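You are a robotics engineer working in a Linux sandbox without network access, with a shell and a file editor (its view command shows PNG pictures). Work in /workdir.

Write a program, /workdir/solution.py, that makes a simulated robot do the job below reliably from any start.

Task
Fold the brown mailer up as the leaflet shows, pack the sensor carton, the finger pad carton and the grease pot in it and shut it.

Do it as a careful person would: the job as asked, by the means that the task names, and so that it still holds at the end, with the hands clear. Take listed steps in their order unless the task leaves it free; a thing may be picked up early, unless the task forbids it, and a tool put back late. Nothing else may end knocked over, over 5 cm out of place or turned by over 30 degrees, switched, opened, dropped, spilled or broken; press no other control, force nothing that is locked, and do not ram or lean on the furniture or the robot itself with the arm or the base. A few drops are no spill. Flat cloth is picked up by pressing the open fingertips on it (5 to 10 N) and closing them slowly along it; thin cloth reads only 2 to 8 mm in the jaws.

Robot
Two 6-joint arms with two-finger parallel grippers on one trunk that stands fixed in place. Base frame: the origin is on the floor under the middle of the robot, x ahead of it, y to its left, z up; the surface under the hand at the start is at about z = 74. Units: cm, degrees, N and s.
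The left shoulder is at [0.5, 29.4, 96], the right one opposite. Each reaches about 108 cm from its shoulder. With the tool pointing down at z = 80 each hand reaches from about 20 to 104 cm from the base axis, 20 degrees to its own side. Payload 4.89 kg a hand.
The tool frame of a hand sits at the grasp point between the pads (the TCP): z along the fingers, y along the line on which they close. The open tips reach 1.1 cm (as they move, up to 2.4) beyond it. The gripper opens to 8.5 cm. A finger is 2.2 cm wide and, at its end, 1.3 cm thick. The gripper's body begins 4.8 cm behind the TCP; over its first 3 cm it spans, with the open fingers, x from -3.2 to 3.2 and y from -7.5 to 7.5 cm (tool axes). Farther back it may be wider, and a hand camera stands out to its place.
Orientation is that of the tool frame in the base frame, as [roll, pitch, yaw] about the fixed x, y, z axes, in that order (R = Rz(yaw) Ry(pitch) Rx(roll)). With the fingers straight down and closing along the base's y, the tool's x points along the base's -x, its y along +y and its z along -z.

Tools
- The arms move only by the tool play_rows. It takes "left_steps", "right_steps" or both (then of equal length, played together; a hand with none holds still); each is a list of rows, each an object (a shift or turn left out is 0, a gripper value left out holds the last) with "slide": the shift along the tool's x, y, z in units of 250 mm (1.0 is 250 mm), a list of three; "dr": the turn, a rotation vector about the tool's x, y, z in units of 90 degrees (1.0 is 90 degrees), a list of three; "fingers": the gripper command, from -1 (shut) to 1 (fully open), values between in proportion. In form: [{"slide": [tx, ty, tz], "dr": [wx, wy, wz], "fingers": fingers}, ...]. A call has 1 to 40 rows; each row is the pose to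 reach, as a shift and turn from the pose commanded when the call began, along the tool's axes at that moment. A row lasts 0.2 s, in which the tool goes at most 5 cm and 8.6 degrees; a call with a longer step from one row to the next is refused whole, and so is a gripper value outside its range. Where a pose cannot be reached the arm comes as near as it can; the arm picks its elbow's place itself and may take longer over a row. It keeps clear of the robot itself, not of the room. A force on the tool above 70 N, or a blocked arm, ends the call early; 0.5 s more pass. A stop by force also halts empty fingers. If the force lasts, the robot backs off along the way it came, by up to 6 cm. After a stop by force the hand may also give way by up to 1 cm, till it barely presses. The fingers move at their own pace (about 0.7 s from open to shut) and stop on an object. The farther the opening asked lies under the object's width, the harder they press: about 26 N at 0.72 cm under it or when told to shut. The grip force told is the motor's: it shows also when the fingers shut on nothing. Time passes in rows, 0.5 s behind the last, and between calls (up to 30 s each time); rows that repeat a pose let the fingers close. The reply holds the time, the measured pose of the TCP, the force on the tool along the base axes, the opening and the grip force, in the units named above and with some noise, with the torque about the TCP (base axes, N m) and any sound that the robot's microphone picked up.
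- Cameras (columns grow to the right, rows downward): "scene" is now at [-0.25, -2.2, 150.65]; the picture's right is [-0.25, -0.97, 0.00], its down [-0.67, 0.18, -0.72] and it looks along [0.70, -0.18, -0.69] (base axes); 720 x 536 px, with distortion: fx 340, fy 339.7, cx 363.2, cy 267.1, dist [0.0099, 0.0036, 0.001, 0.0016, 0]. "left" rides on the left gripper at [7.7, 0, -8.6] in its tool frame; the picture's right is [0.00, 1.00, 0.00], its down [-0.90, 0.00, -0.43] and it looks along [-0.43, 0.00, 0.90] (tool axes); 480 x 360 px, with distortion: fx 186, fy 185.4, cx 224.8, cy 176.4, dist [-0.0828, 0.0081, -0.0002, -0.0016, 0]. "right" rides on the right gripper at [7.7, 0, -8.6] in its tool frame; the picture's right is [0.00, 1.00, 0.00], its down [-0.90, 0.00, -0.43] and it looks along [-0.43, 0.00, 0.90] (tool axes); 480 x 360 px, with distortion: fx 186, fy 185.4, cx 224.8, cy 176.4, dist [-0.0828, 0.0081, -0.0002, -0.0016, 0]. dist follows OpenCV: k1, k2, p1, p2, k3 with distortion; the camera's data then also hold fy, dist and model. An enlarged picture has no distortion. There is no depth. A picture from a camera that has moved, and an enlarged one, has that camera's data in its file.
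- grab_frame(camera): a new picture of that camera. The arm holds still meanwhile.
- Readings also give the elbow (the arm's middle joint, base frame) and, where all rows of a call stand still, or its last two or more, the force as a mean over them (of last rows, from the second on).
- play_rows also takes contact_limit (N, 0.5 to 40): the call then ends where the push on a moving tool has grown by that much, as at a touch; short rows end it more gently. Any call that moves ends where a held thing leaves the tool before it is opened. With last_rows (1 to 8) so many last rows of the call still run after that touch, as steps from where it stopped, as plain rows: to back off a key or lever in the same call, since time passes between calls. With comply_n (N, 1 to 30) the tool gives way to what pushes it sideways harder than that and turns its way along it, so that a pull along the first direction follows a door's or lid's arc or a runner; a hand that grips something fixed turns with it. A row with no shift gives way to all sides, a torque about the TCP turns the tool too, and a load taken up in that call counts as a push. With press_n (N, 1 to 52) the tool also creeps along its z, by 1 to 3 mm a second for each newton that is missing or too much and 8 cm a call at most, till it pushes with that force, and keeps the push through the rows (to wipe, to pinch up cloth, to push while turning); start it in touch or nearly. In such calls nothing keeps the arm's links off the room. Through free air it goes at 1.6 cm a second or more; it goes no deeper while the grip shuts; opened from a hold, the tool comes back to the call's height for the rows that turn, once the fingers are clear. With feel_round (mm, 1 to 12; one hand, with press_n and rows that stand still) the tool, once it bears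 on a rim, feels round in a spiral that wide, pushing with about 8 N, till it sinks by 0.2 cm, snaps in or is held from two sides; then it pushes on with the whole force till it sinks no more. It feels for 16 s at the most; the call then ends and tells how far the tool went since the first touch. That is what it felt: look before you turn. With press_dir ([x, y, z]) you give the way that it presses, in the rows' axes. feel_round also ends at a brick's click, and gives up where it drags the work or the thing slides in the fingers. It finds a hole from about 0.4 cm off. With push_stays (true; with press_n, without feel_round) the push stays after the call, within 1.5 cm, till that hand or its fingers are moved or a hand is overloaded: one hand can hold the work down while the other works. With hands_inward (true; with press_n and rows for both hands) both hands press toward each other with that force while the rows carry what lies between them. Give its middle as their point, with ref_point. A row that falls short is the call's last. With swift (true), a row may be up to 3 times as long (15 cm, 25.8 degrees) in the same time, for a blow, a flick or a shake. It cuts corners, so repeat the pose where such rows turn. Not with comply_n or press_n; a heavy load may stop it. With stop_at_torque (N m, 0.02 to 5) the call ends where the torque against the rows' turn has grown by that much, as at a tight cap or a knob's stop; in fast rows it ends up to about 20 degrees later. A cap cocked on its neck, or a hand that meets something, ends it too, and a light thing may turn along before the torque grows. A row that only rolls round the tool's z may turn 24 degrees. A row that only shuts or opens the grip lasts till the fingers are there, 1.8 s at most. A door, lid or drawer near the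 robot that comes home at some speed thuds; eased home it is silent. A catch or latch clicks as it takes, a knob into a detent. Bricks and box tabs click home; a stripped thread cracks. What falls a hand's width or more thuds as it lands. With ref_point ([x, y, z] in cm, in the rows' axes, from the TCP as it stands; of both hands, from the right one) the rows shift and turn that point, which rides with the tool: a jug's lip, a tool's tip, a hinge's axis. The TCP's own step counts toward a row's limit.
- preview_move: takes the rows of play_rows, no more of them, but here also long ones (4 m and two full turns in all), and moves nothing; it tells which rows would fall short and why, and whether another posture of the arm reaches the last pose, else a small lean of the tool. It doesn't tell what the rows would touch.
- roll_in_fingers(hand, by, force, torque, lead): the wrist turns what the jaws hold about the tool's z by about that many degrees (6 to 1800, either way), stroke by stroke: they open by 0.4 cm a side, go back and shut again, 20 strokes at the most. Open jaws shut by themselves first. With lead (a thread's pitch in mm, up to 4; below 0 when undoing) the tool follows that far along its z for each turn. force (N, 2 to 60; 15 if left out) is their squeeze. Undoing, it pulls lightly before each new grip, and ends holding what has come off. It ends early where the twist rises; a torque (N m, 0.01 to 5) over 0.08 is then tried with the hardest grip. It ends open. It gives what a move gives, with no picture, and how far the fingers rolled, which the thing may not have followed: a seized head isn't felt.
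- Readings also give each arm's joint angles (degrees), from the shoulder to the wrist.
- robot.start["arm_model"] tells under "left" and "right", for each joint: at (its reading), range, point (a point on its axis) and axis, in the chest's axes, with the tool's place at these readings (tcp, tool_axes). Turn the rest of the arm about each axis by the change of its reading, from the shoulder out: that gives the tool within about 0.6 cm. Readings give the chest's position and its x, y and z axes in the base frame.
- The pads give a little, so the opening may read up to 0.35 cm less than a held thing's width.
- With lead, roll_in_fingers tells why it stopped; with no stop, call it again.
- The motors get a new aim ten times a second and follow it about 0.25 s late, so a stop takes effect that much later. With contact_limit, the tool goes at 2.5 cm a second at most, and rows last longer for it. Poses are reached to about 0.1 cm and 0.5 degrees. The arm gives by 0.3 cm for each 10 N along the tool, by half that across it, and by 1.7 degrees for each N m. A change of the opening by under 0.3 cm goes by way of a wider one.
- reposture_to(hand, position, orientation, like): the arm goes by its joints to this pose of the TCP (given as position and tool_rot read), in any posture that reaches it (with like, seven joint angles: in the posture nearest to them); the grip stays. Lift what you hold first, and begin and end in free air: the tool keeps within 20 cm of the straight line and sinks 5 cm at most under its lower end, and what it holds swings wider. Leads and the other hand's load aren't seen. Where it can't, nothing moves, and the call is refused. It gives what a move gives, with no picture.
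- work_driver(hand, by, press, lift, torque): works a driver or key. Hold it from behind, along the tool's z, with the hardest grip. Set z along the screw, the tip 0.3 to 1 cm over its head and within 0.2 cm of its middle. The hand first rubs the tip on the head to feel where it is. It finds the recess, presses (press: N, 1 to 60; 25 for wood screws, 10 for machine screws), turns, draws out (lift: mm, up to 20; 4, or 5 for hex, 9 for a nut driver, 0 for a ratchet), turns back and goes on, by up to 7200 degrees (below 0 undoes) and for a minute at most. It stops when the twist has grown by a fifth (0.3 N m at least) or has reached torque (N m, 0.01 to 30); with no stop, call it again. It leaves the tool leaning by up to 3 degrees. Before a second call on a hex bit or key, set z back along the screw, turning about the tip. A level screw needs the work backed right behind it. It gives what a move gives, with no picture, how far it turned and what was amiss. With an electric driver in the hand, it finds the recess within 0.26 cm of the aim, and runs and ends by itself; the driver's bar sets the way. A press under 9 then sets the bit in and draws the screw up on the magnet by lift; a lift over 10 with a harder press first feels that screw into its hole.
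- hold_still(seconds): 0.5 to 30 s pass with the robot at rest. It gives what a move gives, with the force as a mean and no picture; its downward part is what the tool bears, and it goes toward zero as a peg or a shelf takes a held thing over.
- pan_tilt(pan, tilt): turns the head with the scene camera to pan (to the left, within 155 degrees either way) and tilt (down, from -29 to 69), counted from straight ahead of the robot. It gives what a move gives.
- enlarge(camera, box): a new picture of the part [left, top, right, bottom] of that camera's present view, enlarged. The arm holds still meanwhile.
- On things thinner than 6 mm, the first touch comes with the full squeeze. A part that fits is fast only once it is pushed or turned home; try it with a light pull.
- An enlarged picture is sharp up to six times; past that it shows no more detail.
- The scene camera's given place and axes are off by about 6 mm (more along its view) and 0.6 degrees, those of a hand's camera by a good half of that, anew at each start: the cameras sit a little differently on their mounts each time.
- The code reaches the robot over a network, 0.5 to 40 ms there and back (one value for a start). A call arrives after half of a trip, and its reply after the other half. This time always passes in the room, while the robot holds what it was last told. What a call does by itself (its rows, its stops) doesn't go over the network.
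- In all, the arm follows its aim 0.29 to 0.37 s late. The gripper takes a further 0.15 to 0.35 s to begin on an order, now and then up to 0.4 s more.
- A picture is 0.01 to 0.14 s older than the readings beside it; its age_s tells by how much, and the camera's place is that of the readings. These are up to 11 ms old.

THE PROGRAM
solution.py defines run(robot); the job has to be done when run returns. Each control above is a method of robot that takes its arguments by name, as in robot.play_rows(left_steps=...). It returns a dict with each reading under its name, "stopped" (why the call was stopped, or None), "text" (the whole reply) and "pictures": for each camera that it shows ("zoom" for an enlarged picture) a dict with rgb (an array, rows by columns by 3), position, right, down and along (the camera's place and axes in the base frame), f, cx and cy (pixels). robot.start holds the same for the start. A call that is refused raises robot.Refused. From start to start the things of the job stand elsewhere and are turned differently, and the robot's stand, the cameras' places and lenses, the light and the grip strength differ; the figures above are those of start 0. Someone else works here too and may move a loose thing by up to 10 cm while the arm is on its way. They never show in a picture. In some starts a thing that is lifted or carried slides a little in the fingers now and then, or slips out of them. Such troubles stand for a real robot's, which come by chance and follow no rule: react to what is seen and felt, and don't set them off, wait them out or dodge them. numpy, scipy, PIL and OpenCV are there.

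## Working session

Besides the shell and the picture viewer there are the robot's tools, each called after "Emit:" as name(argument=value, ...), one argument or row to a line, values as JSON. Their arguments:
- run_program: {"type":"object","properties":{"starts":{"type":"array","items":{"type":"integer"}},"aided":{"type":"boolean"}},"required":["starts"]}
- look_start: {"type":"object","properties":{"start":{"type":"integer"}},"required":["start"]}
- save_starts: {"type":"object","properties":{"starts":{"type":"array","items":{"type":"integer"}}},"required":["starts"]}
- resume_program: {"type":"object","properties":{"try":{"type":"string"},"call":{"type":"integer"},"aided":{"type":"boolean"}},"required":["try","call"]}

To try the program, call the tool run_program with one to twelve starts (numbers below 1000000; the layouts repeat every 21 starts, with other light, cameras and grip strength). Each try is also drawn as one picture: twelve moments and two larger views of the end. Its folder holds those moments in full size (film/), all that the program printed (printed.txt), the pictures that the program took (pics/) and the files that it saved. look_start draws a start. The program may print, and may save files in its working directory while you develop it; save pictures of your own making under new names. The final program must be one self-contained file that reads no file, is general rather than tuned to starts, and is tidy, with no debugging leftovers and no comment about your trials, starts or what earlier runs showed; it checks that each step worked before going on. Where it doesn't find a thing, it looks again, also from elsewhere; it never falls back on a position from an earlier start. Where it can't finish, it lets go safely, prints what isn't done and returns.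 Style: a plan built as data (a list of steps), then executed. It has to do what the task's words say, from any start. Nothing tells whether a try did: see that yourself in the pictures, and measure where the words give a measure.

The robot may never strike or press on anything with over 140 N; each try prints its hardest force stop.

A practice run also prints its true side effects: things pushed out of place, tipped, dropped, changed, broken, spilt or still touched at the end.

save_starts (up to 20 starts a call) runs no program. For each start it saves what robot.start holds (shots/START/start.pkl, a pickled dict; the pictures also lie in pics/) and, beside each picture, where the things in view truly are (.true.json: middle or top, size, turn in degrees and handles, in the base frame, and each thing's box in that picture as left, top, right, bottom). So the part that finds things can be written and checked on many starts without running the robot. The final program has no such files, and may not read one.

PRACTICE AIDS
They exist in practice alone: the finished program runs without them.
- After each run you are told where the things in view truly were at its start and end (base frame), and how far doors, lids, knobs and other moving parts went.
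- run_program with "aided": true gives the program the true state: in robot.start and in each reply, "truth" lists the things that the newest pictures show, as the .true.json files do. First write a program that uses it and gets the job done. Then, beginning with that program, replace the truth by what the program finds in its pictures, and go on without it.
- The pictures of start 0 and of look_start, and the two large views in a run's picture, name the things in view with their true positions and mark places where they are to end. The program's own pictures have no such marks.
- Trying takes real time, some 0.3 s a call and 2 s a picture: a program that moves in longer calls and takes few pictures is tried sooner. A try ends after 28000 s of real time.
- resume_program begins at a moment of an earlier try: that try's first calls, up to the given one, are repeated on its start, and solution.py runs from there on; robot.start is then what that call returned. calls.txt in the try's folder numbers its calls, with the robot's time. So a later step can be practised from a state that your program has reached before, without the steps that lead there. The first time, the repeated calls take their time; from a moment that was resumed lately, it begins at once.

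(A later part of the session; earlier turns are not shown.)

```bash
cd /workdir && cat solution.py | sed -n 1,520p
```

```text
"""Folds the brown mailer, packs the two cartons and the grease pot in it and shuts it.

Lengths are in cm, angles in degrees and forces in N. The mailer's frame has its origin on the table under the middle
of the mailer's floor, u along the long walls and v toward the lid. A side is 1 (right) or -1 (left); it names a hand
and, once the mailer faces the robot, the end of the mailer that this hand works on.
"""
import itertools
import math
import re
from collections import namedtuple

import cv2
import numpy as np
from scipy import ndimage
from scipy.spatial import KDTree
from scipy.spatial.transform import Rotation


class Trouble(Exception):
    """A move or a step did not do what it should."""


# ---------------------------------------------------------------------------------------------------------- geometry

UP = np.array([0., 0., 1.])
FRONT = (0, -1)
RIGHT, LEFT = 1, -1
NAMES = {RIGHT: 'right', LEFT: 'left'}
TABLE_HEIGHT = 74.


def sin(deg):
    return np.sin(np.radians(deg))


def cos(deg):
    return np.cos(np.radians(deg))


def heading(vector):
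    return math.degrees(math.atan2(vector[1], vector[0]))


def wrap(deg, period=360):
    return (deg + period / 2) % period - period / 2


def unit(vector):
    return np.asarray(vector, float) / np.linalg.norm(vector)


def turn(axis, deg):
    """The rotation matrix about an axis."""
    return cv2.Rodrigues(unit(axis) * math.radians(deg))[0]


def rotation_between(a, b):
    """The rotation vector, along the axes a, that turns them into the axes b."""
    return Rotation.from_matrix(a.T @ b).as_rotvec(degrees=True)


class Frame(namedtuple('Frame', 'x y z yaw')):
    """An upright frame, given in the robot's base frame."""

    @property
    def origin(self):
        return np.array(self[:3])

    @property
    def axes(self):
        return turn(UP, self.yaw)

    def point(self, local):
        return self.origin + np.asarray(local) @ self.axes.T

    def local(self, point):
        return (np.asarray(point) - self.origin) @ self.axes

    def place(self, pose):
        return Pose(self.point(pose.p), self.axes @ pose.R, pose.opening)


def tip_length(opening):
    """How far the finger ends reach beyond the grasp point."""
    return math.sqrt(5.715 ** 2 - (opening / 2 - .6) ** 2) - 3.283


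class Pose(namedtuple('Pose', 'p R opening')):
    """A hand's grasp point, its tool axes and the opening of its fingers."""

    @property
    def tip(self):
        return self.p + self.R[:, 2] * tip_length(self.opening)

    def shifted(self, shift):
        return self._replace(p=self.p + shift)

    def raised(self, height):
        return self.shifted(UP * max(0., height - self.tip[2]))

    def backed(self, distance):
        return self.shifted(-self.R[:, 2] * distance)

    def toward(self, other, part):
        rotation = Rotation.from_rotvec(rotation_between(self.R, other.R) * part, degrees=True).as_matrix()
        return Pose(self.p + (other.p - self.p) * part, self.R @ rotation, other.opening)


def attitude(camera, lean=0., toward=None):
    """Tool axes with the fingers down and the camera on a given side; the wrist then leans toward a direction."""
    x = unit([*camera[:2], 0])
    upright = np.column_stack([x, np.cross(x, UP), -UP])
    return turn(np.cross(UP, x if toward is None else [*toward[:2], 0]), lean) @ upright


def tip_at(point, R, opening=0., offset=(0, 0)):
    """The pose whose finger ends, or a spot beside their middle, are at a point."""
    return Pose(np.asarray(point, float) - R @ [*offset, tip_length(opening)], R, opening)


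# ------------------------------------------------------------------------------------------------- the things' shapes

CARD = .15
Panel = namedtuple('Panel', 'parent crease axis outline')


def cut_blank():
    """The mailer's panels, each with a point and the axis of its crease and its outline on the flat blank."""
    def whole(half):
        return half + [(-u, v) for u, v in half[::-1]]

    ear = [(8.85, 5.3), (13.15, 5.3), (13.55, 5.75), (13.55, 8.5), (11.05, 10.), (8.85, 10.15)]
    wing = [(8.27, 10.6), (9.5, 11.), (10.5, 11.85), (11.9, 13.6), (12.7, 15.), (12.7, 18.45), (8.27, 20.)]
    panels = {
        'floor': Panel(None, None, None, whole([(9.08, -5.1), (9.08, 5.1)])),
        'front wall': Panel('floor', (0, -5.1), (-1, 0),
                            whole([(8.85, -5.1), (8.85, -10.3), (1.1, -10.3), (.6, -9.4)])),
        'back wall': Panel('floor', (0, 5.1), (1, 0), whole([(8.85, 5.1), (8.85, 10.28)])),
        'lid': Panel('back wall', (0, 10.28), (1, 0), whole([(8.27, 10.28), (8.27, 20.25)])),
        'tuck flap': Panel('lid', (0, 20.25), (1, 0),
                           whole([(7.9, 20.25), (7.9, 22.9), (7.6, 24.), (6.8, 24.8), (5.7, 25.1)])),
    }
    for side, end in NAMES.items():
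        for name, parent, outline in (
                ('front ear', 'front wall', [(u, -v) for u, v in ear]),
                ('back ear', 'back wall', ear),
                ('lid wing', 'lid', wing),
                ('outer wall', 'floor', [(9.08, -5.22), (14.28, -5.22), (14.28, 5.22), (9.08, 5.22)]),
                ('wall top', f'{end} outer wall', [(14.28, -4.95), (14.76, -4.95), (14.76, 4.95), (14.28, 4.95)]),
                ('inner wall', f'{end} wall top', [(14.76, -4.95), (19.85, -4.63), (19.85, 4.63), (14.76, 4.95)])):
            mirrored = [(side * u, v) for u, v in outline]
            panels[f'{end} {name}'] = Panel(parent, mirrored[0], (0, -side), mirrored)
    return panels


def dotted(corners, spacing=.5):
    """Points all round a polygon."""
    corners = np.asarray(corners, float)
    return np.vstack([np.linspace(a, b, 1 + int(np.linalg.norm(b - a) / spacing), endpoint=False)
                      for a, b in zip(corners, np.roll(corners, -1, 0))])


PANELS = cut_blank()
OUTLINES = {name: dotted([(u, v, CARD / 2) for u, v in panel.outline]) for name, panel in PANELS.items()}
BLANK = np.vstack(list(OUTLINES.values()))[::4]


def mailer_faces(folds):
    """The outlines of the mailer's panels in its own frame, for the angles of its creases."""
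    placed = {'floor': (np.eye(3), np.zeros(3))}
    for name, panel in PANELS.items():
        if panel.parent:
            R, shift = placed[panel.parent]
            crease, fold = np.array([*panel.crease, CARD / 2]), turn([*panel.axis, 0], folds.get(name, 0.))
            placed[name] = (R @ fold, R @ (crease - fold @ crease) + shift)
    return [OUTLINES[name] @ R.T + shift for name, (R, shift) in placed.items()]


class Item(namedtuple('Item', 'name colour width length height round')):
    """A thing to pack; its frame lies under its middle, with the first axis across its width."""

    def faces(self):
        if self.round:
            plan = [(cos(a), sin(a)) for a in range(0, 360, 20)]
        else:
            plan = [(1, 1), (-1, 1), (-1, -1), (1, -1)]
        foot = np.array([(x * self.width / 2, y * self.length / 2, 0.) for x, y in plan])
        top = foot + UP * self.height
        walls = zip(foot, np.roll(foot, 1, 0), np.roll(top, 1, 0), top)
        return [dotted(face, .3) for face in (top, *walls)]


SENSOR = Item('sensor carton', 'blue', 4., 6., 2.2, False)
FINGER_PADS = Item('finger pad carton', 'yellow', 3.6, 5.4, 2., False)
POT = Item('grease pot', 'red', 4., 4., 2.4, True)
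ITEMS = (SENSOR, FINGER_PADS, POT)


# ------------------------------------------------------------------------------------------------- the robot's shape

Posture = namedtuple('Posture', 'spare room roll links')


def arm_base(side):
    return np.array([6., -42. * side, 96.])


def home(side):
    """A pose out of the way, from which the hand's camera looks over the table."""
    return tip_at([48, -50 * side, TABLE_HEIGHT + 28], attitude((-1, 0), 15))


def posture(side, pose):
    """An arm at a pose: how much farther it could stretch and fold, its wrist's roll, and its links."""
    base, along = arm_base(side), pose.R[:, 2]
    wrist = pose.p - 24.2 * along
    out = wrist - base
    pan = heading(out) - side * math.degrees(math.asin(min(1., 13.4 / math.hypot(*out[:2]))))
    ahead, left = np.array([cos(pan), sin(pan), 0.]), np.array([-sin(pan), cos(pan), 0.])
    outward, last = -side * left, unit(np.cross(along, left))
    bend = wrist - 10 * last
    forearm = bend + 12.7 * outward
    x, z = (forearm - base) @ ahead, forearm[2] - base[2]
    span = math.hypot(x, z)
    lift = math.atan2(z, x) + math.acos(np.clip((42.5 ** 2 + span ** 2 - 39.2 ** 2) / (85 * span), -1, 1))
    elbow = base + 42.5 * (ahead * math.cos(lift) + UP * math.sin(lift)) - .7 * outward
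    roll = math.degrees(math.atan2(np.cross(last, pose.R[:, 0]) @ along, -last @ pose.R[:, 0]))
    links = [(base - 13.8 * outward, elbow - 13.1 * outward, 5.8), (elbow - 13.1 * outward, elbow, 5.8),
             (elbow, forearm, 4.4), (forearm + 2 * outward, bend, 4.4), (bend - 2.5 * last, wrist, 4.4),
             (wrist - 2.5 * along, pose.p - 11 * along, 4.3)]
    return Posture(81.7 - span, min(span - 16.5, math.hypot(*out[:2]) - 18), roll, links)


def hand_balls(pose):
    """Balls (x, y, z, radius) that fill a gripper and its camera."""
    tip, half = tip_length(pose.opening), pose.opening / 2
    balls = [(0, 0, -8.5, 3.9), (0, 0, -5.5, 2.2), (7.7, 0, -9.3, 2.4), (5, 0, -11, 1.6), (-4.2, 0, -7.8, 2),
             (-4.2, 0, -10, 2)]
    for s in (1, -1):
        balls += [(7.7, s, -9.3, 2.2), (0, s * (half + .5), tip - 1, 1.2), (0, s * (half + .6), tip - 2.8, 1.3),
                  (0, s * (half + 1.6), tip - 5, 1.7), (0, s * 5.9, -3, 1.7), (0, s * 5.9, -5.3, 1.7),
                  (0, s * 5.6, -7.3, 1.7), (0, s * (half / 2 + 1), -4, 2)]
    balls = np.array(balls, float)
    return np.column_stack([pose.p + balls[:, :3] @ pose.R.T, balls[:, 3]])


def arm_balls(side, pose):
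    """Balls that fill a whole arm."""
    chains = [np.linspace([*a, radius], [*b, radius], 2 + int(np.linalg.norm(b - a) / 3.5))
              for a, b, radius in posture(side, pose).links]
    return np.vstack([*chains, hand_balls(pose)])


def gap(balls, others):
    distances = np.linalg.norm(balls[:, None, :3] - others[None, :, :3], axis=2)
    return (distances - balls[:, None, 3] - others[None, :, 3]).min()


def reachable(side, poses, spare=1.):
    """Whether an arm can pass through the poses without its wrist meeting a stop."""
    postures = [posture(side, pose) for pose in poses]
    rolls = np.array([each.roll for each in postures])
    return (min(min(each.spare, each.room) for each in postures) >= spare
            and abs(rolls).max() <= 175 - 3 * min(spare, 2) and (abs(np.diff(rolls)) < 120).all())


# --------------------------------------------------------------------------------- hand poses, in the mailer's frame

BACK_WALL_AT_REST = 88.


def spoke(out, deg):
    """The direction that is turned up by an angle from a level one."""
    return np.array([out[0] * cos(deg), out[1] * cos(deg), sin(deg)])


def pushing(point, normal, R):
    """Closed fingers that touch the plane through a point from the side of its normal."""
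    slant, half = (unit(normal) @ R)[:2], np.array([1.1, 1.3])
    corner = -half * np.clip(slant * 4, -1, 1)
    return tip_at(point + unit(normal) * (half @ abs(slant) + corner @ slant), R, 0., corner)


def standing(u, v, R):
    """Closed fingers with their lowest corner on the card."""
    return tip_at([u, v, CARD + 1.1 * abs(R[2, 0]) + 1.3 * abs(R[2, 1])], R)


def aside(side):
    return tip_at([side * 19, -8, 14], attitude(FRONT))


def flap_holder(side, camera=1, lean=15., out=12.8):
    """Open fingertips on a side wall that still lies flat."""
    return tip_at([side * out, 0, CARD + 1.1 * sin(lean)], attitude([side * camera, 0], lean), 7.)


def floor_holder(side):
    """Closed fingers on the floor, between the ears of their own end."""
    return standing(side * 4.7, -1.3, attitude(FRONT, 15))


def rim_holder(side, overhang):
    """Closed fingers on the front end of a finished side wall; with no overhang the lid's wing passes them."""
    return tip_at([side * (8.7 - overhang), -3.6, 5.45 + overhang * .4], attitude([side, 0], 22), 0., (-1.1, 0))


def ridge(u, wall, lid):
    """A point of the tuck flap's crease, for the angles of back wall and lid to the table."""
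    return np.array([u, 5.1, CARD / 2]) + 5.18 * spoke((0, 1), wall) + 9.97 * spoke((0, 1), lid)


def over_ridge(side, u, wall, lid, deep, lean=0., opening=0.):
    """Fingers astride the tuck flap's crease, their ends deep beyond it (or short of it, below 0)."""
    R = attitude([side, 0], lean, (0, 1))
    return tip_at(ridge(side * u, wall, lid) + R[:, 2] * deep, R, opening)


def on_tuck(side, lid, tuck, opening=0.):
    return over_ridge(side, 3., BACK_WALL_AT_REST, lid, -1.8, 90. - lid - tuck, opening)


def on_lid(side, opening=0.):
    return tip_at(ridge(side * 3., BACK_WALL_AT_REST, 90) - UP, attitude([side, 0], 20), opening)


def behind_ear(side, end, angle):
    """The finger behind an ear of the front (end -1) or back (end 1) wall, for the ear's angle.

    It pushes low, so as not to tip the wall, but for the last ear, whose wall is propped by then.
    """
    along = np.array([side * cos(angle), -end * sin(angle), 0])
    normal = np.array([side * sin(angle), end * cos(angle), 0])
    propped = (side, end) == (LEFT, -1)
    if end < 0:
        swing = np.interp(angle, [-10, 20, 120], [-20, 10, 85])
        camera = [-side * cos(swing), -sin(swing)]
        R = attitude(camera, np.interp(angle, [55, 90, 130], [2 if propped else 18, 13, 8]), normal)
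    else:
        swing = np.interp(angle, [20, 120], [10, 85])
        camera = [side * cos(swing), -sin(swing)]
        R = attitude(camera, np.interp(angle, [0, 60, 120], [42, 30, 14]), np.add(camera, [side * .6, 0]))
    height = np.interp(angle, [50, 90, 130, 155], [3.1 if propped else 2.3, 2.3, 2.3, 1.1])
    hinge = np.array([side * 8.85, end * 5.1, height])
    return pushing(hinge + along * np.interp(angle, [40, 90], [3.3, 2.6]) + normal * CARD / 2, normal, R)


def ear_sweep(side, end):
    """The finger's way round an ear's edge and on, till the ear is bent well past square."""
    sweep = [behind_ear(side, end, angle) for angle in [*range(10, 151, 10), 159]]
    if end < 0:
        return [behind_ear(side, end, angle) for angle in range(-60, 10, 10)] + sweep
    return [sweep[0].shifted([side * du, dv, 0]) for du, dv in ((3.5, 5.7), (-1.1, 5.3), (-.2, 2.5))] + sweep


def beyond_tab(side):
    """Closed fingers by the end of a side wall that still lies flat."""
    return pushing(np.array([side * 21, 0, 2.]), (side, 0, 0), attitude([side, 0]))


def outer_pad(side, point, lean, opening):
    """Fingers that lean outward, with the lower edge of the outer pad at a point."""
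    return tip_at(point + spoke((-side, 0), lean) * opening / 2, attitude(FRONT, lean, [side, 0]), opening)


def astride_wall(side, height, lean, opening, out=0.):
    """Open fingers over a side wall, the outer one against it."""
    return outer_pad(side, np.array([side * (9.37 + out), 1., height]), lean, opening)


def round_wall(side, height, opening):
    """Upright fingers on both faces of a finished side wall."""
    return tip_at([side * 8.88, 1., height], attitude(FRONT), opening)


def behind_wing(side, angle):
    along, normal = np.array([side * cos(angle), -sin(angle), 0]), np.array([side * sin(angle), cos(angle), 0])
    hinge = ridge(side * 8.27, BACK_WALL_AT_REST, 90) * (1, 1, 0) + UP * 11.6
    return pushing(hinge + along * 3.4 + normal * CARD / 2, normal, attitude(FRONT, 60, [side, 0]))


def behind_lid(side, lid, down, lean, opening):
    """Open fingers, the far one with its end on the outside of the lid, some way down from the tuck flap."""
    point = (ridge(side, BACK_WALL_AT_REST, lid) - down * spoke((0, 1), max(lid, 90 + lean))
             + CARD / 2 * spoke((0, 1), lid - 90))
    return tip_at(point - spoke((0, 1), lean) * opening / 2, attitude([side, 0], lean, FRONT), opening)


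def across_corner(side, lid, tuck, down_lid, down_tuck):
    """One finger's end on the outside of the lid and the other's on the outside of the tuck flap."""
    corner = ridge(side, BACK_WALL_AT_REST, lid)
    far = corner - down_lid * spoke((0, 1), lid) + CARD / 2 * spoke((0, 1), lid - 90)
    near = corner + down_tuck * spoke((0, 1), lid + tuck) + CARD / 2 * spoke((0, 1), lid + tuck - 90)
    R = attitude([side, 0], heading((far - near)[1:]), FRONT)
    return tip_at((far + near) / 2, R, float(np.linalg.norm(far - near)))


# ------------------------------------------------------------------------------------------------------------ seeing

CELL = .5
GRID = np.stack(np.meshgrid(np.arange(10, 135, CELL), np.arange(-110, 110, CELL), indexing='ij'), -1)


def on_grid(values, points):
    """Reads a map of the table's plane at points."""
    index = (np.asarray(points)[..., :2] - GRID[0, 0]) / CELL
    return ndimage.map_coordinates(values, np.moveaxis(index, -1, 0), order=1, mode='nearest')


def sample(image, pixels):
    pixels = np.clip(pixels, -9, 9999).astype(np.float32)
    return cv2.remap(image, pixels[..., 0], pixels[..., 1], cv2.INTER_LINEAR, borderMode=cv2.BORDER_CONSTANT)


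def painted(shape, polygons):
    mask = np.zeros(shape[:2], np.uint8)
    for polygon in polygons:
        cv2.fillPoly(mask, [np.round(np.clip(polygon, -9999, 9999) * 8).astype(np.int32)], 1, shift=3)
    return mask.astype(np.float32)


def slopes_of(image):
    smooth = cv2.GaussianBlur(image, (0, 0), 1.)
    return np.array([cv2.Sobel(smooth, cv2.CV_32F, *order) / 8 for order in ((1, 0), (0, 1))])


class View:
    """A picture with its camera's place. The mount is that camera's error: a shift and a turn along its own axes."""

    def __init__(self, camera, picture, mount, balls):
        self.camera, self.mount, self.lens = camera, mount, picture
        self.position = np.array(picture['position'], float)
        self.axes = np.column_stack([picture['right'], picture['down'], picture['along']])
        self.logs = np.log(cv2.GaussianBlur(np.asarray(picture['rgb'], np.float32), (0, 0), .8) + 10)
        self.tone = self.logs @ np.float32([1, .3, -1])
        self.slopes = slopes_of(self.logs[..., 1])
        self.clear = np.pad(np.ones(np.subtract(self.tone.shape, 4), np.float32), 2)
        centres = (balls[:, :3] - self.position) @ self.axes
        for centre, radius in zip(centres, balls[:, 3] * 1.2):
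            if centre[2] > radius * 1.2:
                across = unit(np.cross(centre, (0, 1, 0)))
                rim = [centre + radius * (across * cos(a) + np.cross(unit(centre), across) * sin(a))
                       for a in range(0, 360, 30)]
                self.clear *= 1 - painted(self.clear.shape, [self.pixels(np.array(rim))])

    def pixels(self, rays):
        x, y = (np.clip(rays[..., i] / np.maximum(rays[..., 2], .1), -1.9, 1.9) for i in (0, 1))
        lens = self.lens
        if lens.get('dist') is not None:
            k1, k2, p1, p2, k3 = lens['dist']
            r2 = x * x + y * y
            gain = 1 + r2 * (k1 + r2 * (k2 + r2 * k3))
            x, y = (x * gain + 2 * p1 * x * y + p2 * (r2 + 2 * x * x),
                    y * gain + 2 * p2 * x * y + p1 * (r2 + 2 * y * y))
        return np.stack([lens['cx'] + lens['f'] * x, lens['cy'] + lens.get('fy', lens['f']) * y], -1) - .5

    def project(self, points, mount=None):
        mount = self.mount if mount is None else mount
        return self.pixels(((points - self.position) @ self.axes - mount[:3]) @ cv2.Rodrigues(np.radians(mount[3:]))[0])

    def scale(self, points):
        """Pixels to a cm at the points."""
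        return self.lens['f'] / np.maximum((points - self.position) @ self.axes[:, 2], 1.)

    def plane(self, height):
        """The pixels of the grid's points on a level plane."""
        return self.project(np.dstack([GRID, np.full(GRID.shape[:2], height)]))

    def silhouette(self, faces):
        """Those of the faces' outline points that lie on the visible silhouette, and their outward normals."""
        outlines = [self.project(face) for face in faces]
        mask, pixels = painted(self.tone.shape, outlines), np.vstack(outlines)
        ahead = np.vstack([np.roll(outline, -1, 0) - outline for outline in outlines])
        behind = np.vstack([outline - np.roll(outline, 1, 0) for outline in outlines])
        lengths = np.linalg.norm(ahead, axis=1) + 1e-6
        normals = ahead[:, ::-1] * (1, -1) / lengths[:, None]
        straight = (ahead * behind).sum(1) > .9 * lengths * np.linalg.norm(behind, axis=1)
        steps = np.maximum(.12 * self.scale(np.vstack(faces)), 1.3)[:, None, None] * np.array([-3, -1, 1, 3])[:, None]
        probes = pixels[:, None] + normals[:, None] * steps
        inward = sample(mask, probes) @ [1, 1, -1, -1]
        keep = straight & (abs(inward) > 1.6) & (sample(self.clear, probes).min(1) > .5)
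        return np.flatnonzero(keep), (normals * np.sign(inward)[:, None])[keep]

    def unhidden(self, points, faces):
        """Whether each of the points lies behind none of the faces."""
        rays, pixels, free = points - self.position, self.project(points)[None], np.ones(len(points), bool)
        for face in faces:
            normal = np.linalg.svd(face - face[0], full_matrices=False)[2][2]
            beyond = (points - face[0]) @ normal / (rays @ normal + 1e-9) * np.linalg.norm(rays, axis=1)
            free &= (beyond < .4) | (sample(painted(self.tone.shape, [self.project(face)]), pixels)[0] < .5)
        return free

    def edges(self, image, points, normals, reach):
        """The pixels where an image falls off along the normals within reach of the points, and how steeply."""
        if not len(points):
            return np.zeros((0, 2)), np.zeros(0)
        pixels, step = self.project(points), np.maximum(self.scale(points) * max(.05, reach / 25), .5)
        offsets = np.arange(-31, 32) * step[:, None]
        probes = pixels[:, None] + normals[:, None] * offsets[..., None]
        falls = -ndimage.gaussian_filter1d(sample(image, probes), 2., order=1, axis=1) * 5
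        falls *= ndimage.minimum_filter1d(sample(self.clear, probes), 7, axis=1) > .99
        nearness = np.exp(-.5 * (offsets / (self.scale(points) * reach)[:, None]) ** 2)
        peaks = (falls >= np.roll(falls, 1, 1)) & (falls >= np.roll(falls, -1, 1))
        rows, best = np.arange(len(points)), np.argmax((np.tanh(falls / .25) * nearness * peaks)[:, 1:-1], 1) + 1
        before, peak, after = (falls[rows, best + k] for k in (-1, 0, 1))
        fine = np.clip((after - before) / (2 * (2 * peak - before - after) + 1e-6), -.5, .5)
        return pixels + normals * (offsets[rows, best] + fine * step)[:, None], np.maximum(peak, 0)


def fit_outline(views, images, model, guess, spread, reaches=(1.5, 1., .6, .4, .3, .3)):
    """Fits a model's values, each known to within a spread, so that its silhouette lies on the images' edges.

    The model turns values into faces and the cameras' mounts. Gives the values and the part of the silhouette found.
    """
    guess, spread = np.append(guess, .05), np.append(spread, .05)
    values, support = guess.copy(), 0.
    for reach in reaches:
        faces, mounts = model(values[:-1])
        points, matches = np.vstack(faces), []
        for view, image in zip(views, images):
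```

```bash
cd /workdir && cp -r src src_final2 && cp solution.py dev/solution_final2.py && python3 - <<'EOF'
import ast, collections, re
src=open('solution.py').read()
t=ast.parse(src)
defs=[]
for n in ast.walk(t):
    if isinstance(n,(ast.FunctionDef,ast.ClassDef)): defs.append(n.name)
for n in t.body:
    if isinstance(n,ast.Assign):
        for x in ast.walk(n):
            if isinstance(x,ast.Name) and isinstance(x.ctx,ast.Store): defs.append(x.id)
    if isinstance(n,(ast.Import,ast.ImportFrom)):
        for a in n.names: defs.append(a.asname or a.name)
for d in sorted(set(defs)):
    if len(re.findall(r'\b'+d+r'\b',src))<2: print('unused',d)
# unused locals / args
for n in ast.walk(t):
    if isinstance(n,ast.FunctionDef):
        st={x.id for x in ast.walk(n) if isinstance(x,ast.Name) and isinstance(x.ctx,ast.Store)}|{a.arg for a in n.args.args}
        ld={x.id for x in ast.walk(n) if isinstance(x,ast.Name) and isinstance(x.ctx,ast.Load)}
        u=st-ld-{'_','self'}
        if u: print(n.name,u)
print([l.strip() for l in src.splitlines() if 'print(' in l])
print([l.strip() for l in src.splitlines() if '#' in l and not l.startswith('# ---')])
EOF
```

```text
unused run
['def footprint(frame, folds):', 'red, blue, _ = against_table(view, bare & ~footprint(frame, {}), frame.z)', 'beside = distance_to(footprint(frame, {}))', 'bare, region = top & ~footprint(self.frame, {}), distance_to(top) < 6', 'covered = footprint(self.frame, self.folds) | (behind_mailer(view, self.frame, self.folds) > 0)', "print(f'The {item.name} has slipped from the fingers.')", 'taken = footprint(self.frame, self.folds)', 'taken = distance_to(footprint(self.goal, {})) < 4.5', 'taken |= np.any([footprint(frame, {}) for frame in path], 0)', 'or self.park(item, distance_to(footprint(self.frame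, {})) < 4.5)):', "print(f'Trying to {step.name}: {trouble}.')", "print('Not done:', '; '.join(each.name for each in PLAN[index:]))", "print('The mailer is folded, packed and shut.')", "print(f'The hands could not go all the way back: {trouble}.')"]
["STRICTNESS = {'ear': (.7, .1), 'wing': (0., .7)}  # the least evidence for a crease, and how far another angle may lead", "CLEAR_OF_FLAPS = np.array([(-7.1, -3.2), (7.1, 5.1)])  # the corners of the floor that the lid's flaps do not sweep", 'RISING_LID = ((0, 0, 0), (0, 0, 45), (0, 0, 90), (32, 57, -8), (90, -36, 20))  # where these three may come to rest', "# Moves in the mailer's frame", '# Looking', '# Handling the items', '# Folding', '# Packing', '# Shutting']
```

Emit:
run_program(
  starts=[500,501,502,503,504,505,506,507,508,509,510,511],
  aided=false,
)

```text
start 500: the program ran to its end; ended at 1224 s after 488 calls; force stops 1, the hardest at 70 N; side effects: none; picture: runs/066_start500/film.png
truly, at the start (base frame, cm): brown mailer middle [49.6, 46.0, 74.1], turned 27.0 degrees; sensor carton middle [47.1, 81.9, 75.1], turned -106.0 degrees; brown mailer inside top [49.5, 46.3, 74.2], turned 27.0 degrees; finger pad carton middle [60.7, 73.9, 75.0], turned 139.0 degrees; grease pot middle [40.0, 24.4, 75.2], turned -58.0 degrees; brown mailer back wall middle [46.2, 52.8, 74.1], turned to -0.0 degrees (shut 90.0, open 0.0); brown mailer left back ear middle [36.4, 47.7, 74.1], turned to 0.0 degrees (shut 90.0, open 0.0); brown mailer left outer wall middle [39.2, 40.7, 74.1], turned to -0.0 degrees (shut 90.0, open 0.0); brown mailer left wall top middle [36.7, 39.4, 74.1], turned to -0.0 degrees (shut 90.0, open 0.0); brown mailer lid middle [42.7, 59.6, 74.1], turned to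 -0.0 degrees (shut 90.0, open 0.0); brown mailer left lid wing middle [33.6, 55.2, 74.1], turned to 0.0 degrees (shut 90.0, open 0.0); brown mailer left inner wall middle [34.2, 38.2, 74.1], turned to -0.0 degrees (shut 90.0, open 0.0); brown mailer front wall middle [53.1, 39.1, 74.1], turned to 0.0 degrees (shut 90.0, open 0.0); brown mailer left front ear middle [43.2, 34.2, 74.1], turned to -0.0 degrees (shut 90.0, open 0.0); brown mailer right back ear middle [56.1, 57.7, 74.1], turned to 0.0 degrees (shut 90.0, open 0.0); brown mailer right outer wall middle [60.1, 51.2, 74.1], turned to -0.0 degrees (shut 90.0, open 0.0)
truly, at the end (base frame, cm): brown mailer middle [47.4, 26.9, 74.1], turned -74.0 degrees; sensor carton middle [49.2, 21.6, 75.3], turned -75.0 degrees; brown mailer inside top [47.8, 27.0, 74.2], turned -74.0 degrees; grease pot middle [47.6, 26.9, 75.4], turned -13.0 degrees; brown mailer left wall top middle [45.0, 35.4, 79.3], turned to 89.2 degrees (shut 90.0, open 0.0); brown mailer left lid wing middle [45.1, 34.7, 77.2], turned to 91.3 degrees (shut 90.0, open 0.0); brown mailer left outer wall middle [44.9, 35.6, 76.7], turned to 89.5 degrees (shut 90.0, open 0.0); brown mailer left inner wall middle [45.1, 35.1, 76.8], turned to 90.0 degrees (shut 90.0, open 0.0); brown mailer left front ear middle [42.2, 34.6, 76.6], turned to 89.4 degrees (shut 90.0, open 0.0); brown mailer lid middle [47.4, 26.9, 79.1], turned to 90.8 degrees (shut 90.0, open 0.0); brown mailer back wall middle [52.3, 28.2, 76.7], turned to 91.5 degrees (shut 90.0, open 0.0); brown mailer tuck flap middle [42.7, 25.5, 76.6], turned to 88.8 degrees (shut 90.0, open 0.0); brown mailer front wall middle [42.5, 25.5, 76.7], turned to 89.0 degrees (shut 90.0, open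 0.0); brown mailer right wall top middle [49.8, 18.3, 79.3], turned to 95.1 degrees (shut 90.0, open 0.0); brown mailer right lid wing middle [49.6, 18.9, 77.2], turned to 88.8 degrees (shut 90.0, open 0.0); brown mailer right inner wall middle [49.8, 18.6, 76.7], turned to 84.1 degrees (shut 90.0, open 0.0)
truly, parts that move: brown mailer back wall turns from 90 (shut) to 0 (open) degrees: -0 at the start, -0 to 161.6 on the way, 91.5 at the end; brown mailer left back ear turns from 90 (shut) to 0 (open) degrees: 0 at the start, -41.1 to 154.2 on the way, 89.5 at the end; brown mailer left outer wall turns from 90 (shut) to 0 (open) degrees: -0 at the start, -0.3 to 89.5 on the way, 89.5 at the end; brown mailer left wall top turns from 90 (shut) to 0 (open) degrees: -0 at the start, -0 to 109.3 on the way, 89.2 at the end; brown mailer lid turns from 90 (shut) to 0 (open) degrees: -0 at the start, -72.8 to 90.9 on the way, 90.8 at the end; brown mailer left lid wing turns from 90 (shut) to 0 (open) degrees: 0 at the start, 0 to 153.9 on the way, 91.3 at the end; brown mailer left inner wall turns from 90 (shut) to 0 (open) degrees: -0 at the start, -41 to 92.9 on the way, 90 at the end; brown mailer front wall turns from 90 (shut) to 0 (open) degrees: 0 at the start, 0 to 158.1 on the way, 89 at the end
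Trying to lock the right side wall: stopped in row 3 (left hand): the force on the tool passed its limit at 70 N (the readings are from after the stop); the commanded pose is now the measured one.
Trying to shut the lid: there was nothing under the fingers.
The mailer is folded, packed and shut.

start 501: the program ran to its end; ended at 1133 s after 462 calls; force stops 0; side effects: none; picture: runs/066_start501/film.png
truly, at the start (base frame, cm): brown mailer middle [83.6, -2.5, 74.1], turned 146.0 degrees; sensor carton middle [93.1, 19.0, 75.1], turned -34.0 degrees; brown mailer inside top [83.3, -2.8, 74.2], turned 146.0 degrees; finger pad carton middle [103.2, 8.5, 75.0], turned 62.0 degrees; grease pot middle [68.8, -31.4, 75.2], turned -62.0 degrees; brown mailer right inner wall middle [69.2, 7.1, 74.1], turned to -0.0 degrees (shut 90.0, open 0.0); brown mailer right front ear middle [78.6, 9.9, 74.1], turned to -0.0 degrees (shut 90.0, open 0.0); brown mailer right wall top middle [71.5, 5.6, 74.1], turned to -0.0 degrees (shut 90.0, open 0.0); brown mailer tuck flap middle [71.0, -21.2, 74.1], turned to -0.0 degrees (shut 90.0, open 0.0); brown mailer right outer wall middle [73.9, 4.0, 74.1], turned to -0.0 degrees (shut 90.0, open 0.0); brown mailer right lid wing middle [66.5, -9.6, 74.1], turned to 0.0 degrees (shut 90.0, open 0.0); brown mailer lid middle [75.0, -15.2, 74.1], turned to -0.0 degrees (shut 90.0, open 0.0); brown mailer right back ear middle [70.2, -2.6, 74.1], turned to 0.0 degrees (shut 90.0, open 0.0); brown mailer front wall middle [87.8, 3.9, 74.1], turned to 0.0 degrees (shut 90.0, open 0.0)
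truly, at the end (base frame, cm): brown mailer middle [63.4, -21.3, 74.1], turned -102.0 degrees; brown mailer right wall top middle [61.6, -30.0, 79.3], turned to 91.5 degrees (shut 90.0, open 0.0); brown mailer right outer wall middle [61.6, -30.2, 76.7], turned to 89.5 degrees (shut 90.0, open 0.0); brown mailer right lid wing middle [61.7, -29.4, 77.2], turned to 88.8 degrees (shut 90.0, open 0.0); brown mailer right inner wall middle [61.7, -29.7, 76.8], turned to 87.7 degrees (shut 90.0, open 0.0); brown mailer lid middle [63.4, -21.3, 79.1], turned to 90.8 degrees (shut 90.0, open 0.0); brown mailer front wall middle [58.4, -20.2, 76.7], turned to 89.0 degrees (shut 90.0, open 0.0); brown mailer tuck flap middle [58.6, -20.3, 76.6], turned to 88.8 degrees (shut 90.0, open 0.0); shallow arm cover middle [77.1, 62.9, 76.3], turned -135.0 degrees; brown mailer back wall middle [68.3, -22.3, 76.7], turned to 91.5 degrees (shut 90.0, open 0.0)
truly, parts that move: brown mailer right inner wall turns from 90 (shut) to 0 (open) degrees: -0 at the start, -40.2 to 98 on the way, 87.7 at the end; brown mailer right front ear turns from 90 (shut) to 0 (open) degrees: -0 at the start, -67.1 to 155.7 on the way, 89.4 at the end; brown mailer right wall top turns from 90 (shut) to 0 (open) degrees: -0 at the start, -0 to 108.2 on the way, 91.5 at the end; brown mailer tuck flap turns from 90 (shut) to 0 (open) degrees: -0 at the start, -2.6 to 137.7 on the way, 88.8 at the end; brown mailer right outer wall turns from 90 (shut) to 0 (open) degrees: -0 at the start, -0.3 to 89.9 on the way, 89.5 at the end; brown mailer right lid wing turns from 90 (shut) to 0 (open) degrees: 0 at the start, 0 to 147.7 on the way, 88.8 at the end; brown mailer lid turns from 90 (shut) to 0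 (open) degrees: -0 at the start, -72.7 to 90.9 on the way, 90.8 at the end; brown mailer right back ear turns from 90 (shut) to 0 (open) degrees: 0 at the start, -42 to 155.7 on the way, 89.5 at the end
The mailer is folded, packed and shut.

start 502: the program ran to its end; ended at 1120 s after 463 calls; force stops 0; side effects: none; picture: runs/066_start502/film.png
truly, at the start (base frame, cm): brown mailer middle [71.7, -23.9, 74.1], turned 14.0 degrees; sensor carton middle [81.5, 5.7, 75.1], turned -17.0 degrees; brown mailer inside top [71.6, -23.5, 74.2], turned 14.0 degrees; finger pad carton middle [100.4, 8.3, 75.0], turned -123.0 degrees; grease pot middle [50.5, -30.8, 75.2], turned -150.0 degrees; brown mailer tuck flap middle [66.4, -2.0, 74.1], turned to -0.0 degrees (shut 90.0, open 0.0); brown mailer left front ear middle [62.8, -33.8, 74.1], turned to -0.0 degrees (shut 90.0, open 0.0); brown mailer front wall middle [73.5, -31.4, 74.1], turned to 0.0 degrees (shut 90.0, open 0.0); brown mailer lid middle [68.1, -9.1, 74.1], turned to -0.0 degrees (shut 90.0, open 0.0); brown mailer left lid wing middle [58.2, -11.3, 74.1], turned to 0.0 degrees (shut 90.0, open 0.0); brown mailer left outer wall middle [60.4, -26.7, 74.1], turned to -0.0 degrees (shut 90.0, open 0.0); brown mailer left wall top middle [57.6, -27.3, 74.1], turned to -0.0 degrees (shut 90.0, open 0.0); brown mailer left inner wall middle [54.9, -28.0, 74.1], turned to -0.0 degrees (shut 90.0, open 0.0); brown mailer right lid wing middle [78.0, -6.5, 74.1], turned to 0.0 degrees (shut 90.0, open 0.0); brown mailer right front ear middle [84.2, -28.7, 74.1], turned to -0.0 degrees (shut 90.0, open 0.0); masking tape middle [81.5, -62.7, 75.2], turned -135.0 degrees
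truly, at the end (base frame, cm): brown mailer middle [63.5, -19.6, 74.1], turned -101.0 degrees; brown mailer right wall top middle [61.8, -28.3, 79.3], turned to 88.9 degrees (shut 90.0, open 0.0); brown mailer right outer wall middle [61.8, -28.6, 76.7], turned to 89.5 degrees (shut 90.0, open 0.0); brown mailer right lid wing middle [61.8, -27.7, 77.2], turned to 88.8 degrees (shut 90.0, open 0.0); brown mailer right inner wall middle [61.9, -28.1, 76.8], turned to 90.3 degrees (shut 90.0, open 0.0); shallow arm cover middle [73.5, 66.5, 76.3], turned -135.0 degrees; brown mailer lid middle [63.5, -19.6, 79.1], turned to 90.5 degrees (shut 90.0, open 0.0); brown mailer front wall middle [58.5, -18.6, 76.7], turned to 89.0 degrees (shut 90.0, open 0.0); brown mailer tuck flap middle [58.7, -18.7, 76.6], turned to 89.0 degrees (shut 90.0, open 0.0)
truly, parts that move: brown mailer tuck flap turns from 90 (shut) to 0 (open) degrees: -0 at the start, -1.7 to 138 on the way, 89 at the end; brown mailer left front ear turns from 90 (shut) to 0 (open) degrees: -0 at the start, -60.5 to 154.2 on the way, 89.4 at the end; brown mailer front wall turns from 90 (shut) to 0 (open) degrees: 0 at the start, 0 to 157.8 on the way, 89 at the end; brown mailer lid turns from 90 (shut) to 0 (open) degrees: -0 at the start, -73.1 to 90.9 on the way, 90.5 at the end; brown mailer left lid wing turns from 90 (shut) to 0 (open) degrees: 0 at the start, 0 to 148.4 on the way, 88.8 at the end; brown mailer left outer wall turns from 90 (shut) to 0 (open) degrees: -0 at the start, -0.3 to 90.1 on the way, 89.5 at the end; brown mailer left wall top turns from 90 (shut) to 0 (open) degrees: -0 at the start, -0 to 103.5 on the way, 89.2 at the end; brown mailer left inner wall turns from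 90 (shut) to 0 (open) degrees: -0 at the start, -43.8 to 106.4 on the way, 90 at the end
The mailer is folded, packed and shut.

start 503: the program ran to its end; ended at 1119 s after 458 calls; force stops 0; side effects: none; picture: runs/066_start503/film.png
truly, at the start (base frame, cm): brown mailer middle [64.6, -10.8, 74.1], turned -139.0 degrees; sensor carton middle [91.7, 11.7, 75.1], turned 118.0 degrees; brown mailer inside top [64.8, -11.1, 74.2], turned -139.0 degrees; finger pad carton middle [89.4, -2.0, 75.0], turned 8.0 degrees; grease pot middle [62.2, -35.2, 75.2], turned 171.0 degrees; brown mailer left front ear middle [68.0, 2.1, 74.1], turned to -0.0 degrees (shut 90.0, open 0.0); brown mailer front wall middle [59.6, -5.0, 74.1], turned to 0.0 degrees (shut 90.0, open 0.0); brown mailer right lid wing middle [66.9, -29.1, 74.1], turned to 0.0 degrees (shut 90.0, open 0.0); brown mailer right back ear middle [61.1, -23.7, 74.1], turned to 0.0 degrees (shut 90.0, open 0.0); brown mailer right inner wall middle [51.4, -22.0, 74.1], turned to -0.0 degrees (shut 90.0, open 0.0); brown mailer right wall top middle [53.5, -20.2, 74.1], turned to -0.0 degrees (shut 90.0, open 0.0); brown mailer left outer wall middle [73.4, -3.2, 74.1], turned to -0.0 degrees (shut 90.0, open 0.0); brown mailer right front ear middle [51.3, -12.3, 74.1], turned to -0.0 degrees (shut 90.0, open 0.0); brown mailer left wall top middle [75.6, -1.3, 74.1], turned to -0.0 degrees (shut 90.0, open 0.0); brown mailer right outer wall middle [55.7, -18.4, 74.1], turned to -0.0 degrees (shut 90.0, open 0.0); brown mailer left inner wall middle [77.7, 0.5, 74.1], turned to -0.0 degrees (shut 90.0, open 0.0)
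truly, at the end (base frame, cm): brown mailer middle [56.4, -21.9, 74.1], turned -106.0 degrees; brown mailer right wall top middle [54.0, -30.4, 79.3], turned to 89.1 degrees (shut 90.0, open 0.0); brown mailer right outer wall middle [54.0, -30.6, 76.7], turned to 89.5 degrees (shut 90.0, open 0.0); brown mailer right lid wing middle [54.1, -29.8, 77.2], turned to 88.8 degrees (shut 90.0, open 0.0); brown mailer right inner wall middle [54.1, -30.2, 76.8], turned to 90.1 degrees (shut 90.0, open 0.0); shallow arm cover middle [66.5, 59.4, 76.3], turned -135.0 degrees; brown mailer lid middle [56.4, -21.9, 79.1], turned to 90.7 degrees (shut 90.0, open 0.0); brown mailer tuck flap middle [51.7, -20.5, 76.6], turned to 88.8 degrees (shut 90.0, open 0.0); brown mailer front wall middle [51.4, -20.5, 76.7], turned to 87.0 degrees (shut 90.0, open 0.0); brown mailer back wall middle [61.3, -23.3, 76.7], turned to 91.5 degrees (shut 90.0, open 0.0); masking tape middle [74.5, -69.8, 75.2], turned -135.0 degrees
truly, parts that move: brown mailer left front ear turns from 90 (shut) to 0 (open) degrees: -0 at the start, -59.9 to 161.9 on the way, 89.4 at the end; brown mailer front wall turns from 90 (shut) to 0 (open) degrees: 0 at the start, 0 to 157.6 on the way, 87 at the end; brown mailer right lid wing turns from 90 (shut) to 0 (open) degrees: 0 at the start, 0 to 148.8 on the way, 88.8 at the end; brown mailer right back ear turns from 90 (shut) to 0 (open) degrees: 0 at the start, -41.4 to 150 on the way, 89.5 at the end; brown mailer right inner wall turns from 90 (shut) to 0 (open) degrees: -0 at the start, -46 to 91.9 on the way, 90.1 at the end; brown mailer right wall top turns from 90 (shut) to 0 (open) degrees: -0 at the start, -0 to 112.3 on the way, 89.1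 at the end; brown mailer left outer wall turns from 90 (shut) to 0 (open) degrees: -0 at the start, -0.3 to 89.9 on the way, 89.5 at the end; brown mailer right front ear turns from 90 (shut) to 0 (open) degrees: -0 at the start, -59.9 to 158.3 on the way, 89.4 at the end
The mailer is folded, packed and shut.

start 504: the program ran to its end; ended at 1235 s after 508 calls; force stops 0; side effects: none; picture: runs/066_start504/film.png
truly, at the start (base frame, cm): brown mailer middle [76.9, -23.4, 74.1], turned 18.0 degrees; sensor carton middle [96.7, 7.2, 75.1], turned 80.0 degrees; brown mailer inside top [76.8, -23.1, 74.2], turned 18.0 degrees; finger pad carton middle [100.7, -6.7, 75.0], turned -49.0 degrees; grease pot middle [56.5, -39.6, 75.2], turned 38.0 degrees; brown mailer tuck flap middle [69.9, -2.0, 74.1], turned to -0.0 degrees (shut 90.0, open 0.0); brown mailer left lid wing middle [62.5, -11.9, 74.1], turned to 0.0 degrees (shut 90.0, open 0.0); brown mailer left front ear middle [68.7, -34.0, 74.1], turned to -0.0 degrees (shut 90.0, open 0.0); brown mailer lid middle [72.2, -8.9, 74.1], turned to -0.0 degrees (shut 90.0, open 0.0); brown mailer left inner wall middle [60.4, -28.8, 74.1], turned to -0.0 degrees (shut 90.0, open 0.0); brown mailer left wall top middle [63.1, -27.9, 74.1], turned to -0.0 degrees (shut 90.0, open 0.0); brown mailer left outer wall middle [65.8, -27.0, 74.1], turned to -0.0 degrees (shut 90.0, open 0.0); brown mailer left back ear middle [64.1, -19.7, 74.1], turned to 0.0 degrees (shut 90.0, open 0.0); brown mailer front wall middle [79.2, -30.7, 74.1], turned to 0.0 degrees (shut 90.0, open 0.0); brown mailer right lid wing middle [81.8, -5.6, 74.1], turned to 0.0 degrees (shut 90.0, open 0.0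); brown mailer back wall middle [74.5, -16.1, 74.1], turned to -0.0 degrees (shut 90.0, open 0.0)
truly, at the end (base frame, cm): brown mailer middle [59.5, -25.6, 74.1], turned -103.0 degrees; brown mailer right wall top middle [57.5, -34.3, 79.3], turned to 93.4 degrees (shut 90.0, open 0.0); brown mailer right outer wall middle [57.4, -34.5, 76.7], turned to 89.5 degrees (shut 90.0, open 0.0); brown mailer right lid wing middle [57.5, -33.7, 77.2], turned to 89.1 degrees (shut 90.0, open 0.0); brown mailer right inner wall middle [57.5, -34.0, 76.7], turned to 85.8 degrees (shut 90.0, open 0.0); brown mailer lid middle [59.5, -25.6, 79.1], turned to 90.7 degrees (shut 90.0, open 0.0); brown mailer front wall middle [54.5, -24.5, 76.7], turned to 89.0 degrees (shut 90.0, open 0.0); brown mailer tuck flap middle [54.7, -24.5, 76.6], turned to 88.8 degrees (shut 90.0, open 0.0); brown mailer back wall middle [64.4, -26.8, 76.7], turned to 91.5 degrees (shut 90.0, open 0.0); shallow arm cover middle [73.5, 59.4, 76.3], turned -135.0 degrees; brown mailer left wall top middle [61.5, -17.0, 79.3], turned to 90.0 degrees (shut 90.0, open 0.0); brown mailer left lid wing middle [61.3, -17.6, 77.2], turned to 88.8 degrees (shut 90.0, open 0.0); brown mailer left inner wall middle [61.4, -17.3, 76.8], turned to 89.2 degrees (shut 90.0, open 0.0); brown mailer left front ear middle [58.6, -16.4, 76.6], turned to 89.4 degrees (shut 90.0, open 0.0)
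truly, parts that move: brown mailer tuck flap turns from 90 (shut) to 0 (open) degrees: -0 at the start, -2.8 to 138.3 on the way, 88.8 at the end; brown mailer left lid wing turns from 90 (shut) to 0 (open) degrees: 0 at the start, 0 to 148.1 on the way, 88.8 at the end; brown mailer left front ear turns from 90 (shut) to 0 (open) degrees: -0 at the start, -45.5 to 154.3 on the way, 89.4 at the end; brown mailer lid turns from 90 (shut) to 0 (open) degrees: -0 at the start, -73.4 to 90.9 on the way, 90.7 at the end; brown mailer left inner wall turns from 90 (shut) to 0 (open) degrees: -0 at the start, -45 to 100.8 on the way, 89.2 at the end; brown mailer left wall top turns from 90 (shut) to 0 (open) degrees: -0 at the start, -0 to 111.6 on the way, 90 at the end; brown mailer left outer wall turns from 90 (shut) to 0 (open) degrees: -0 at the start, -0.3 to 90.5 on the way, 89.5 at the end; brown mailer left back ear turns from 90 (shut) to 0 (open) degrees: 0 at the start, -75.3 to 148.6 on the way, 89.5 at the end
Trying to shut the lid: the lid has caught on something.
The mailer is folded, packed and shut.

start 505: the program ran to its end; ended at 1145 s after 467 calls; force stops 0; side effects: none; picture: runs/066_start505/film.png
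truly, at the start (base frame, cm): brown mailer middle [79.1, -15.7, 74.1], turned -148.0 degrees; sensor carton middle [98.4, -2.7, 75.1], turned -44.0 degrees; brown mailer inside top [79.3, -16.1, 74.2], turned -148.0 degrees; finger pad carton middle [104.3, -12.3, 75.0], turned -82.0 degrees; grease pot middle [59.4, -43.9, 75.2], turned -5.0 degrees; brown mailer right inner wall middle [64.4, -24.9, 74.1], turned to -0.0 degrees (shut 90.0, open 0.0); brown mailer right wall top middle [66.7, -23.4, 74.1], turned to -0.0 degrees (shut 90.0, open 0.0); brown mailer right back ear middle [73.7, -28.0, 74.1], turned to 0.0 degrees (shut 90.0, open 0.0); brown mailer right lid wing middle [78.6, -34.2, 74.1], turned to 0.0 degrees (shut 90.0, open 0.0); brown mailer right outer wall middle [69.1, -21.9, 74.1], turned to -0.0 degrees (shut 90.0, open 0.0); brown mailer right front ear middle [65.7, -15.2, 74.1], turned to -0.0 degrees (shut 90.0, open 0.0); brown mailer front wall middle [75.0, -9.2, 74.1], turned to 0.0 degrees (shut 90.0, open 0.0)
truly, at the end (base frame, cm): brown mailer middle [64.9, -26.7, 74.1], turned -102.0 degrees; brown mailer right wall top middle [63.0, -35.3, 79.3], turned to 89.1 degrees (shut 90.0, open 0.0); brown mailer right outer wall middle [63.0, -35.6, 76.7], turned to 89.5 degrees (shut 90.0, open 0.0); brown mailer right lid wing middle [63.1, -34.7, 77.2], turned to 88.8 degrees (shut 90.0, open 0.0); brown mailer right inner wall middle [63.1, -35.1, 76.8], turned to 90.1 degrees (shut 90.0, open 0.0); brown mailer lid middle [64.9, -26.6, 79.1], turned to 90.8 degrees (shut 90.0, open 0.0); brown mailer front wall middle [59.9, -25.6, 76.7], turned to 89.0 degrees (shut 90.0, open 0.0); brown mailer tuck flap middle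 [60.1, -25.6, 76.6], turned to 88.8 degrees (shut 90.0, open 0.0); shallow arm cover middle [73.5, 52.3, 76.3], turned -135.0 degrees; brown mailer back wall middle [69.8, -27.7, 76.7], turned to 91.5 degrees (shut 90.0, open 0.0); brown mailer left wall top middle [66.7, -18.0, 79.3], turned to 90.7 degrees (shut 90.0, open 0.0)
truly, parts that move: brown mailer right inner wall turns from 90 (shut) to 0 (open) degrees: -0 at the start, -42.5 to 105.9 on the way, 90.1 at the end; brown mailer right wall top turns from 90 (shut) to 0 (open) degrees: -0 at the start, -0 to 104.9 on the way, 89.1 at the end; brown mailer right back ear turns from 90 (shut) to 0 (open) degrees: 0 at the start, -41.6 to 154.6 on the way, 89.5 at the end; brown mailer right lid wing turns from 90 (shut) to 0 (open) degrees: 0 at the start, 0 to 147.7 on the way, 88.8 at the end; brown mailer right outer wall turns from 90 (shut) to 0 (open) degrees: -0 at the start, -0.3 to 90.3 on the way, 89.5 at the end; brown mailer right front ear turns from 90 (shut) to 0 (open) degrees: -0 at the start, -61.1 to 156.2 on the way, 89.4 at the end; brown mailer front wall turns from 90 (shut) to 0 (open) degrees: 0 at the start, 0 to 158 on the way, 89 at the end; brown mailer left inner wall turns from 90 (shut) to 0 (open) degrees: -0 at the start, -53.4 to 91.2 on the way, 88.5 at the end
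The mailer is folded, packed and shut.

start 506: the program ran to its end; ended at 1144 s after 460 calls; force stops 1, the hardest at 70 N; side effects: none; picture: runs/066_start506/film.png
truly, at the start (base frame, cm): brown mailer middle [55.7, 56.0, 74.1], turned -136.0 degrees; sensor carton middle [47.3, 74.8, 75.1], turned 6.0 degrees; brown mailer inside top [55.9, 55.7, 74.2], turned -136.0 degrees; finger pad carton middle [59.7, 80.1, 75.0], turned 99.0 degrees; grease pot middle [47.0, 13.1, 75.2], turned -55.0 degrees; shallow arm cover middle [0.0, 99.0, 76.3], turned -90.0 degrees
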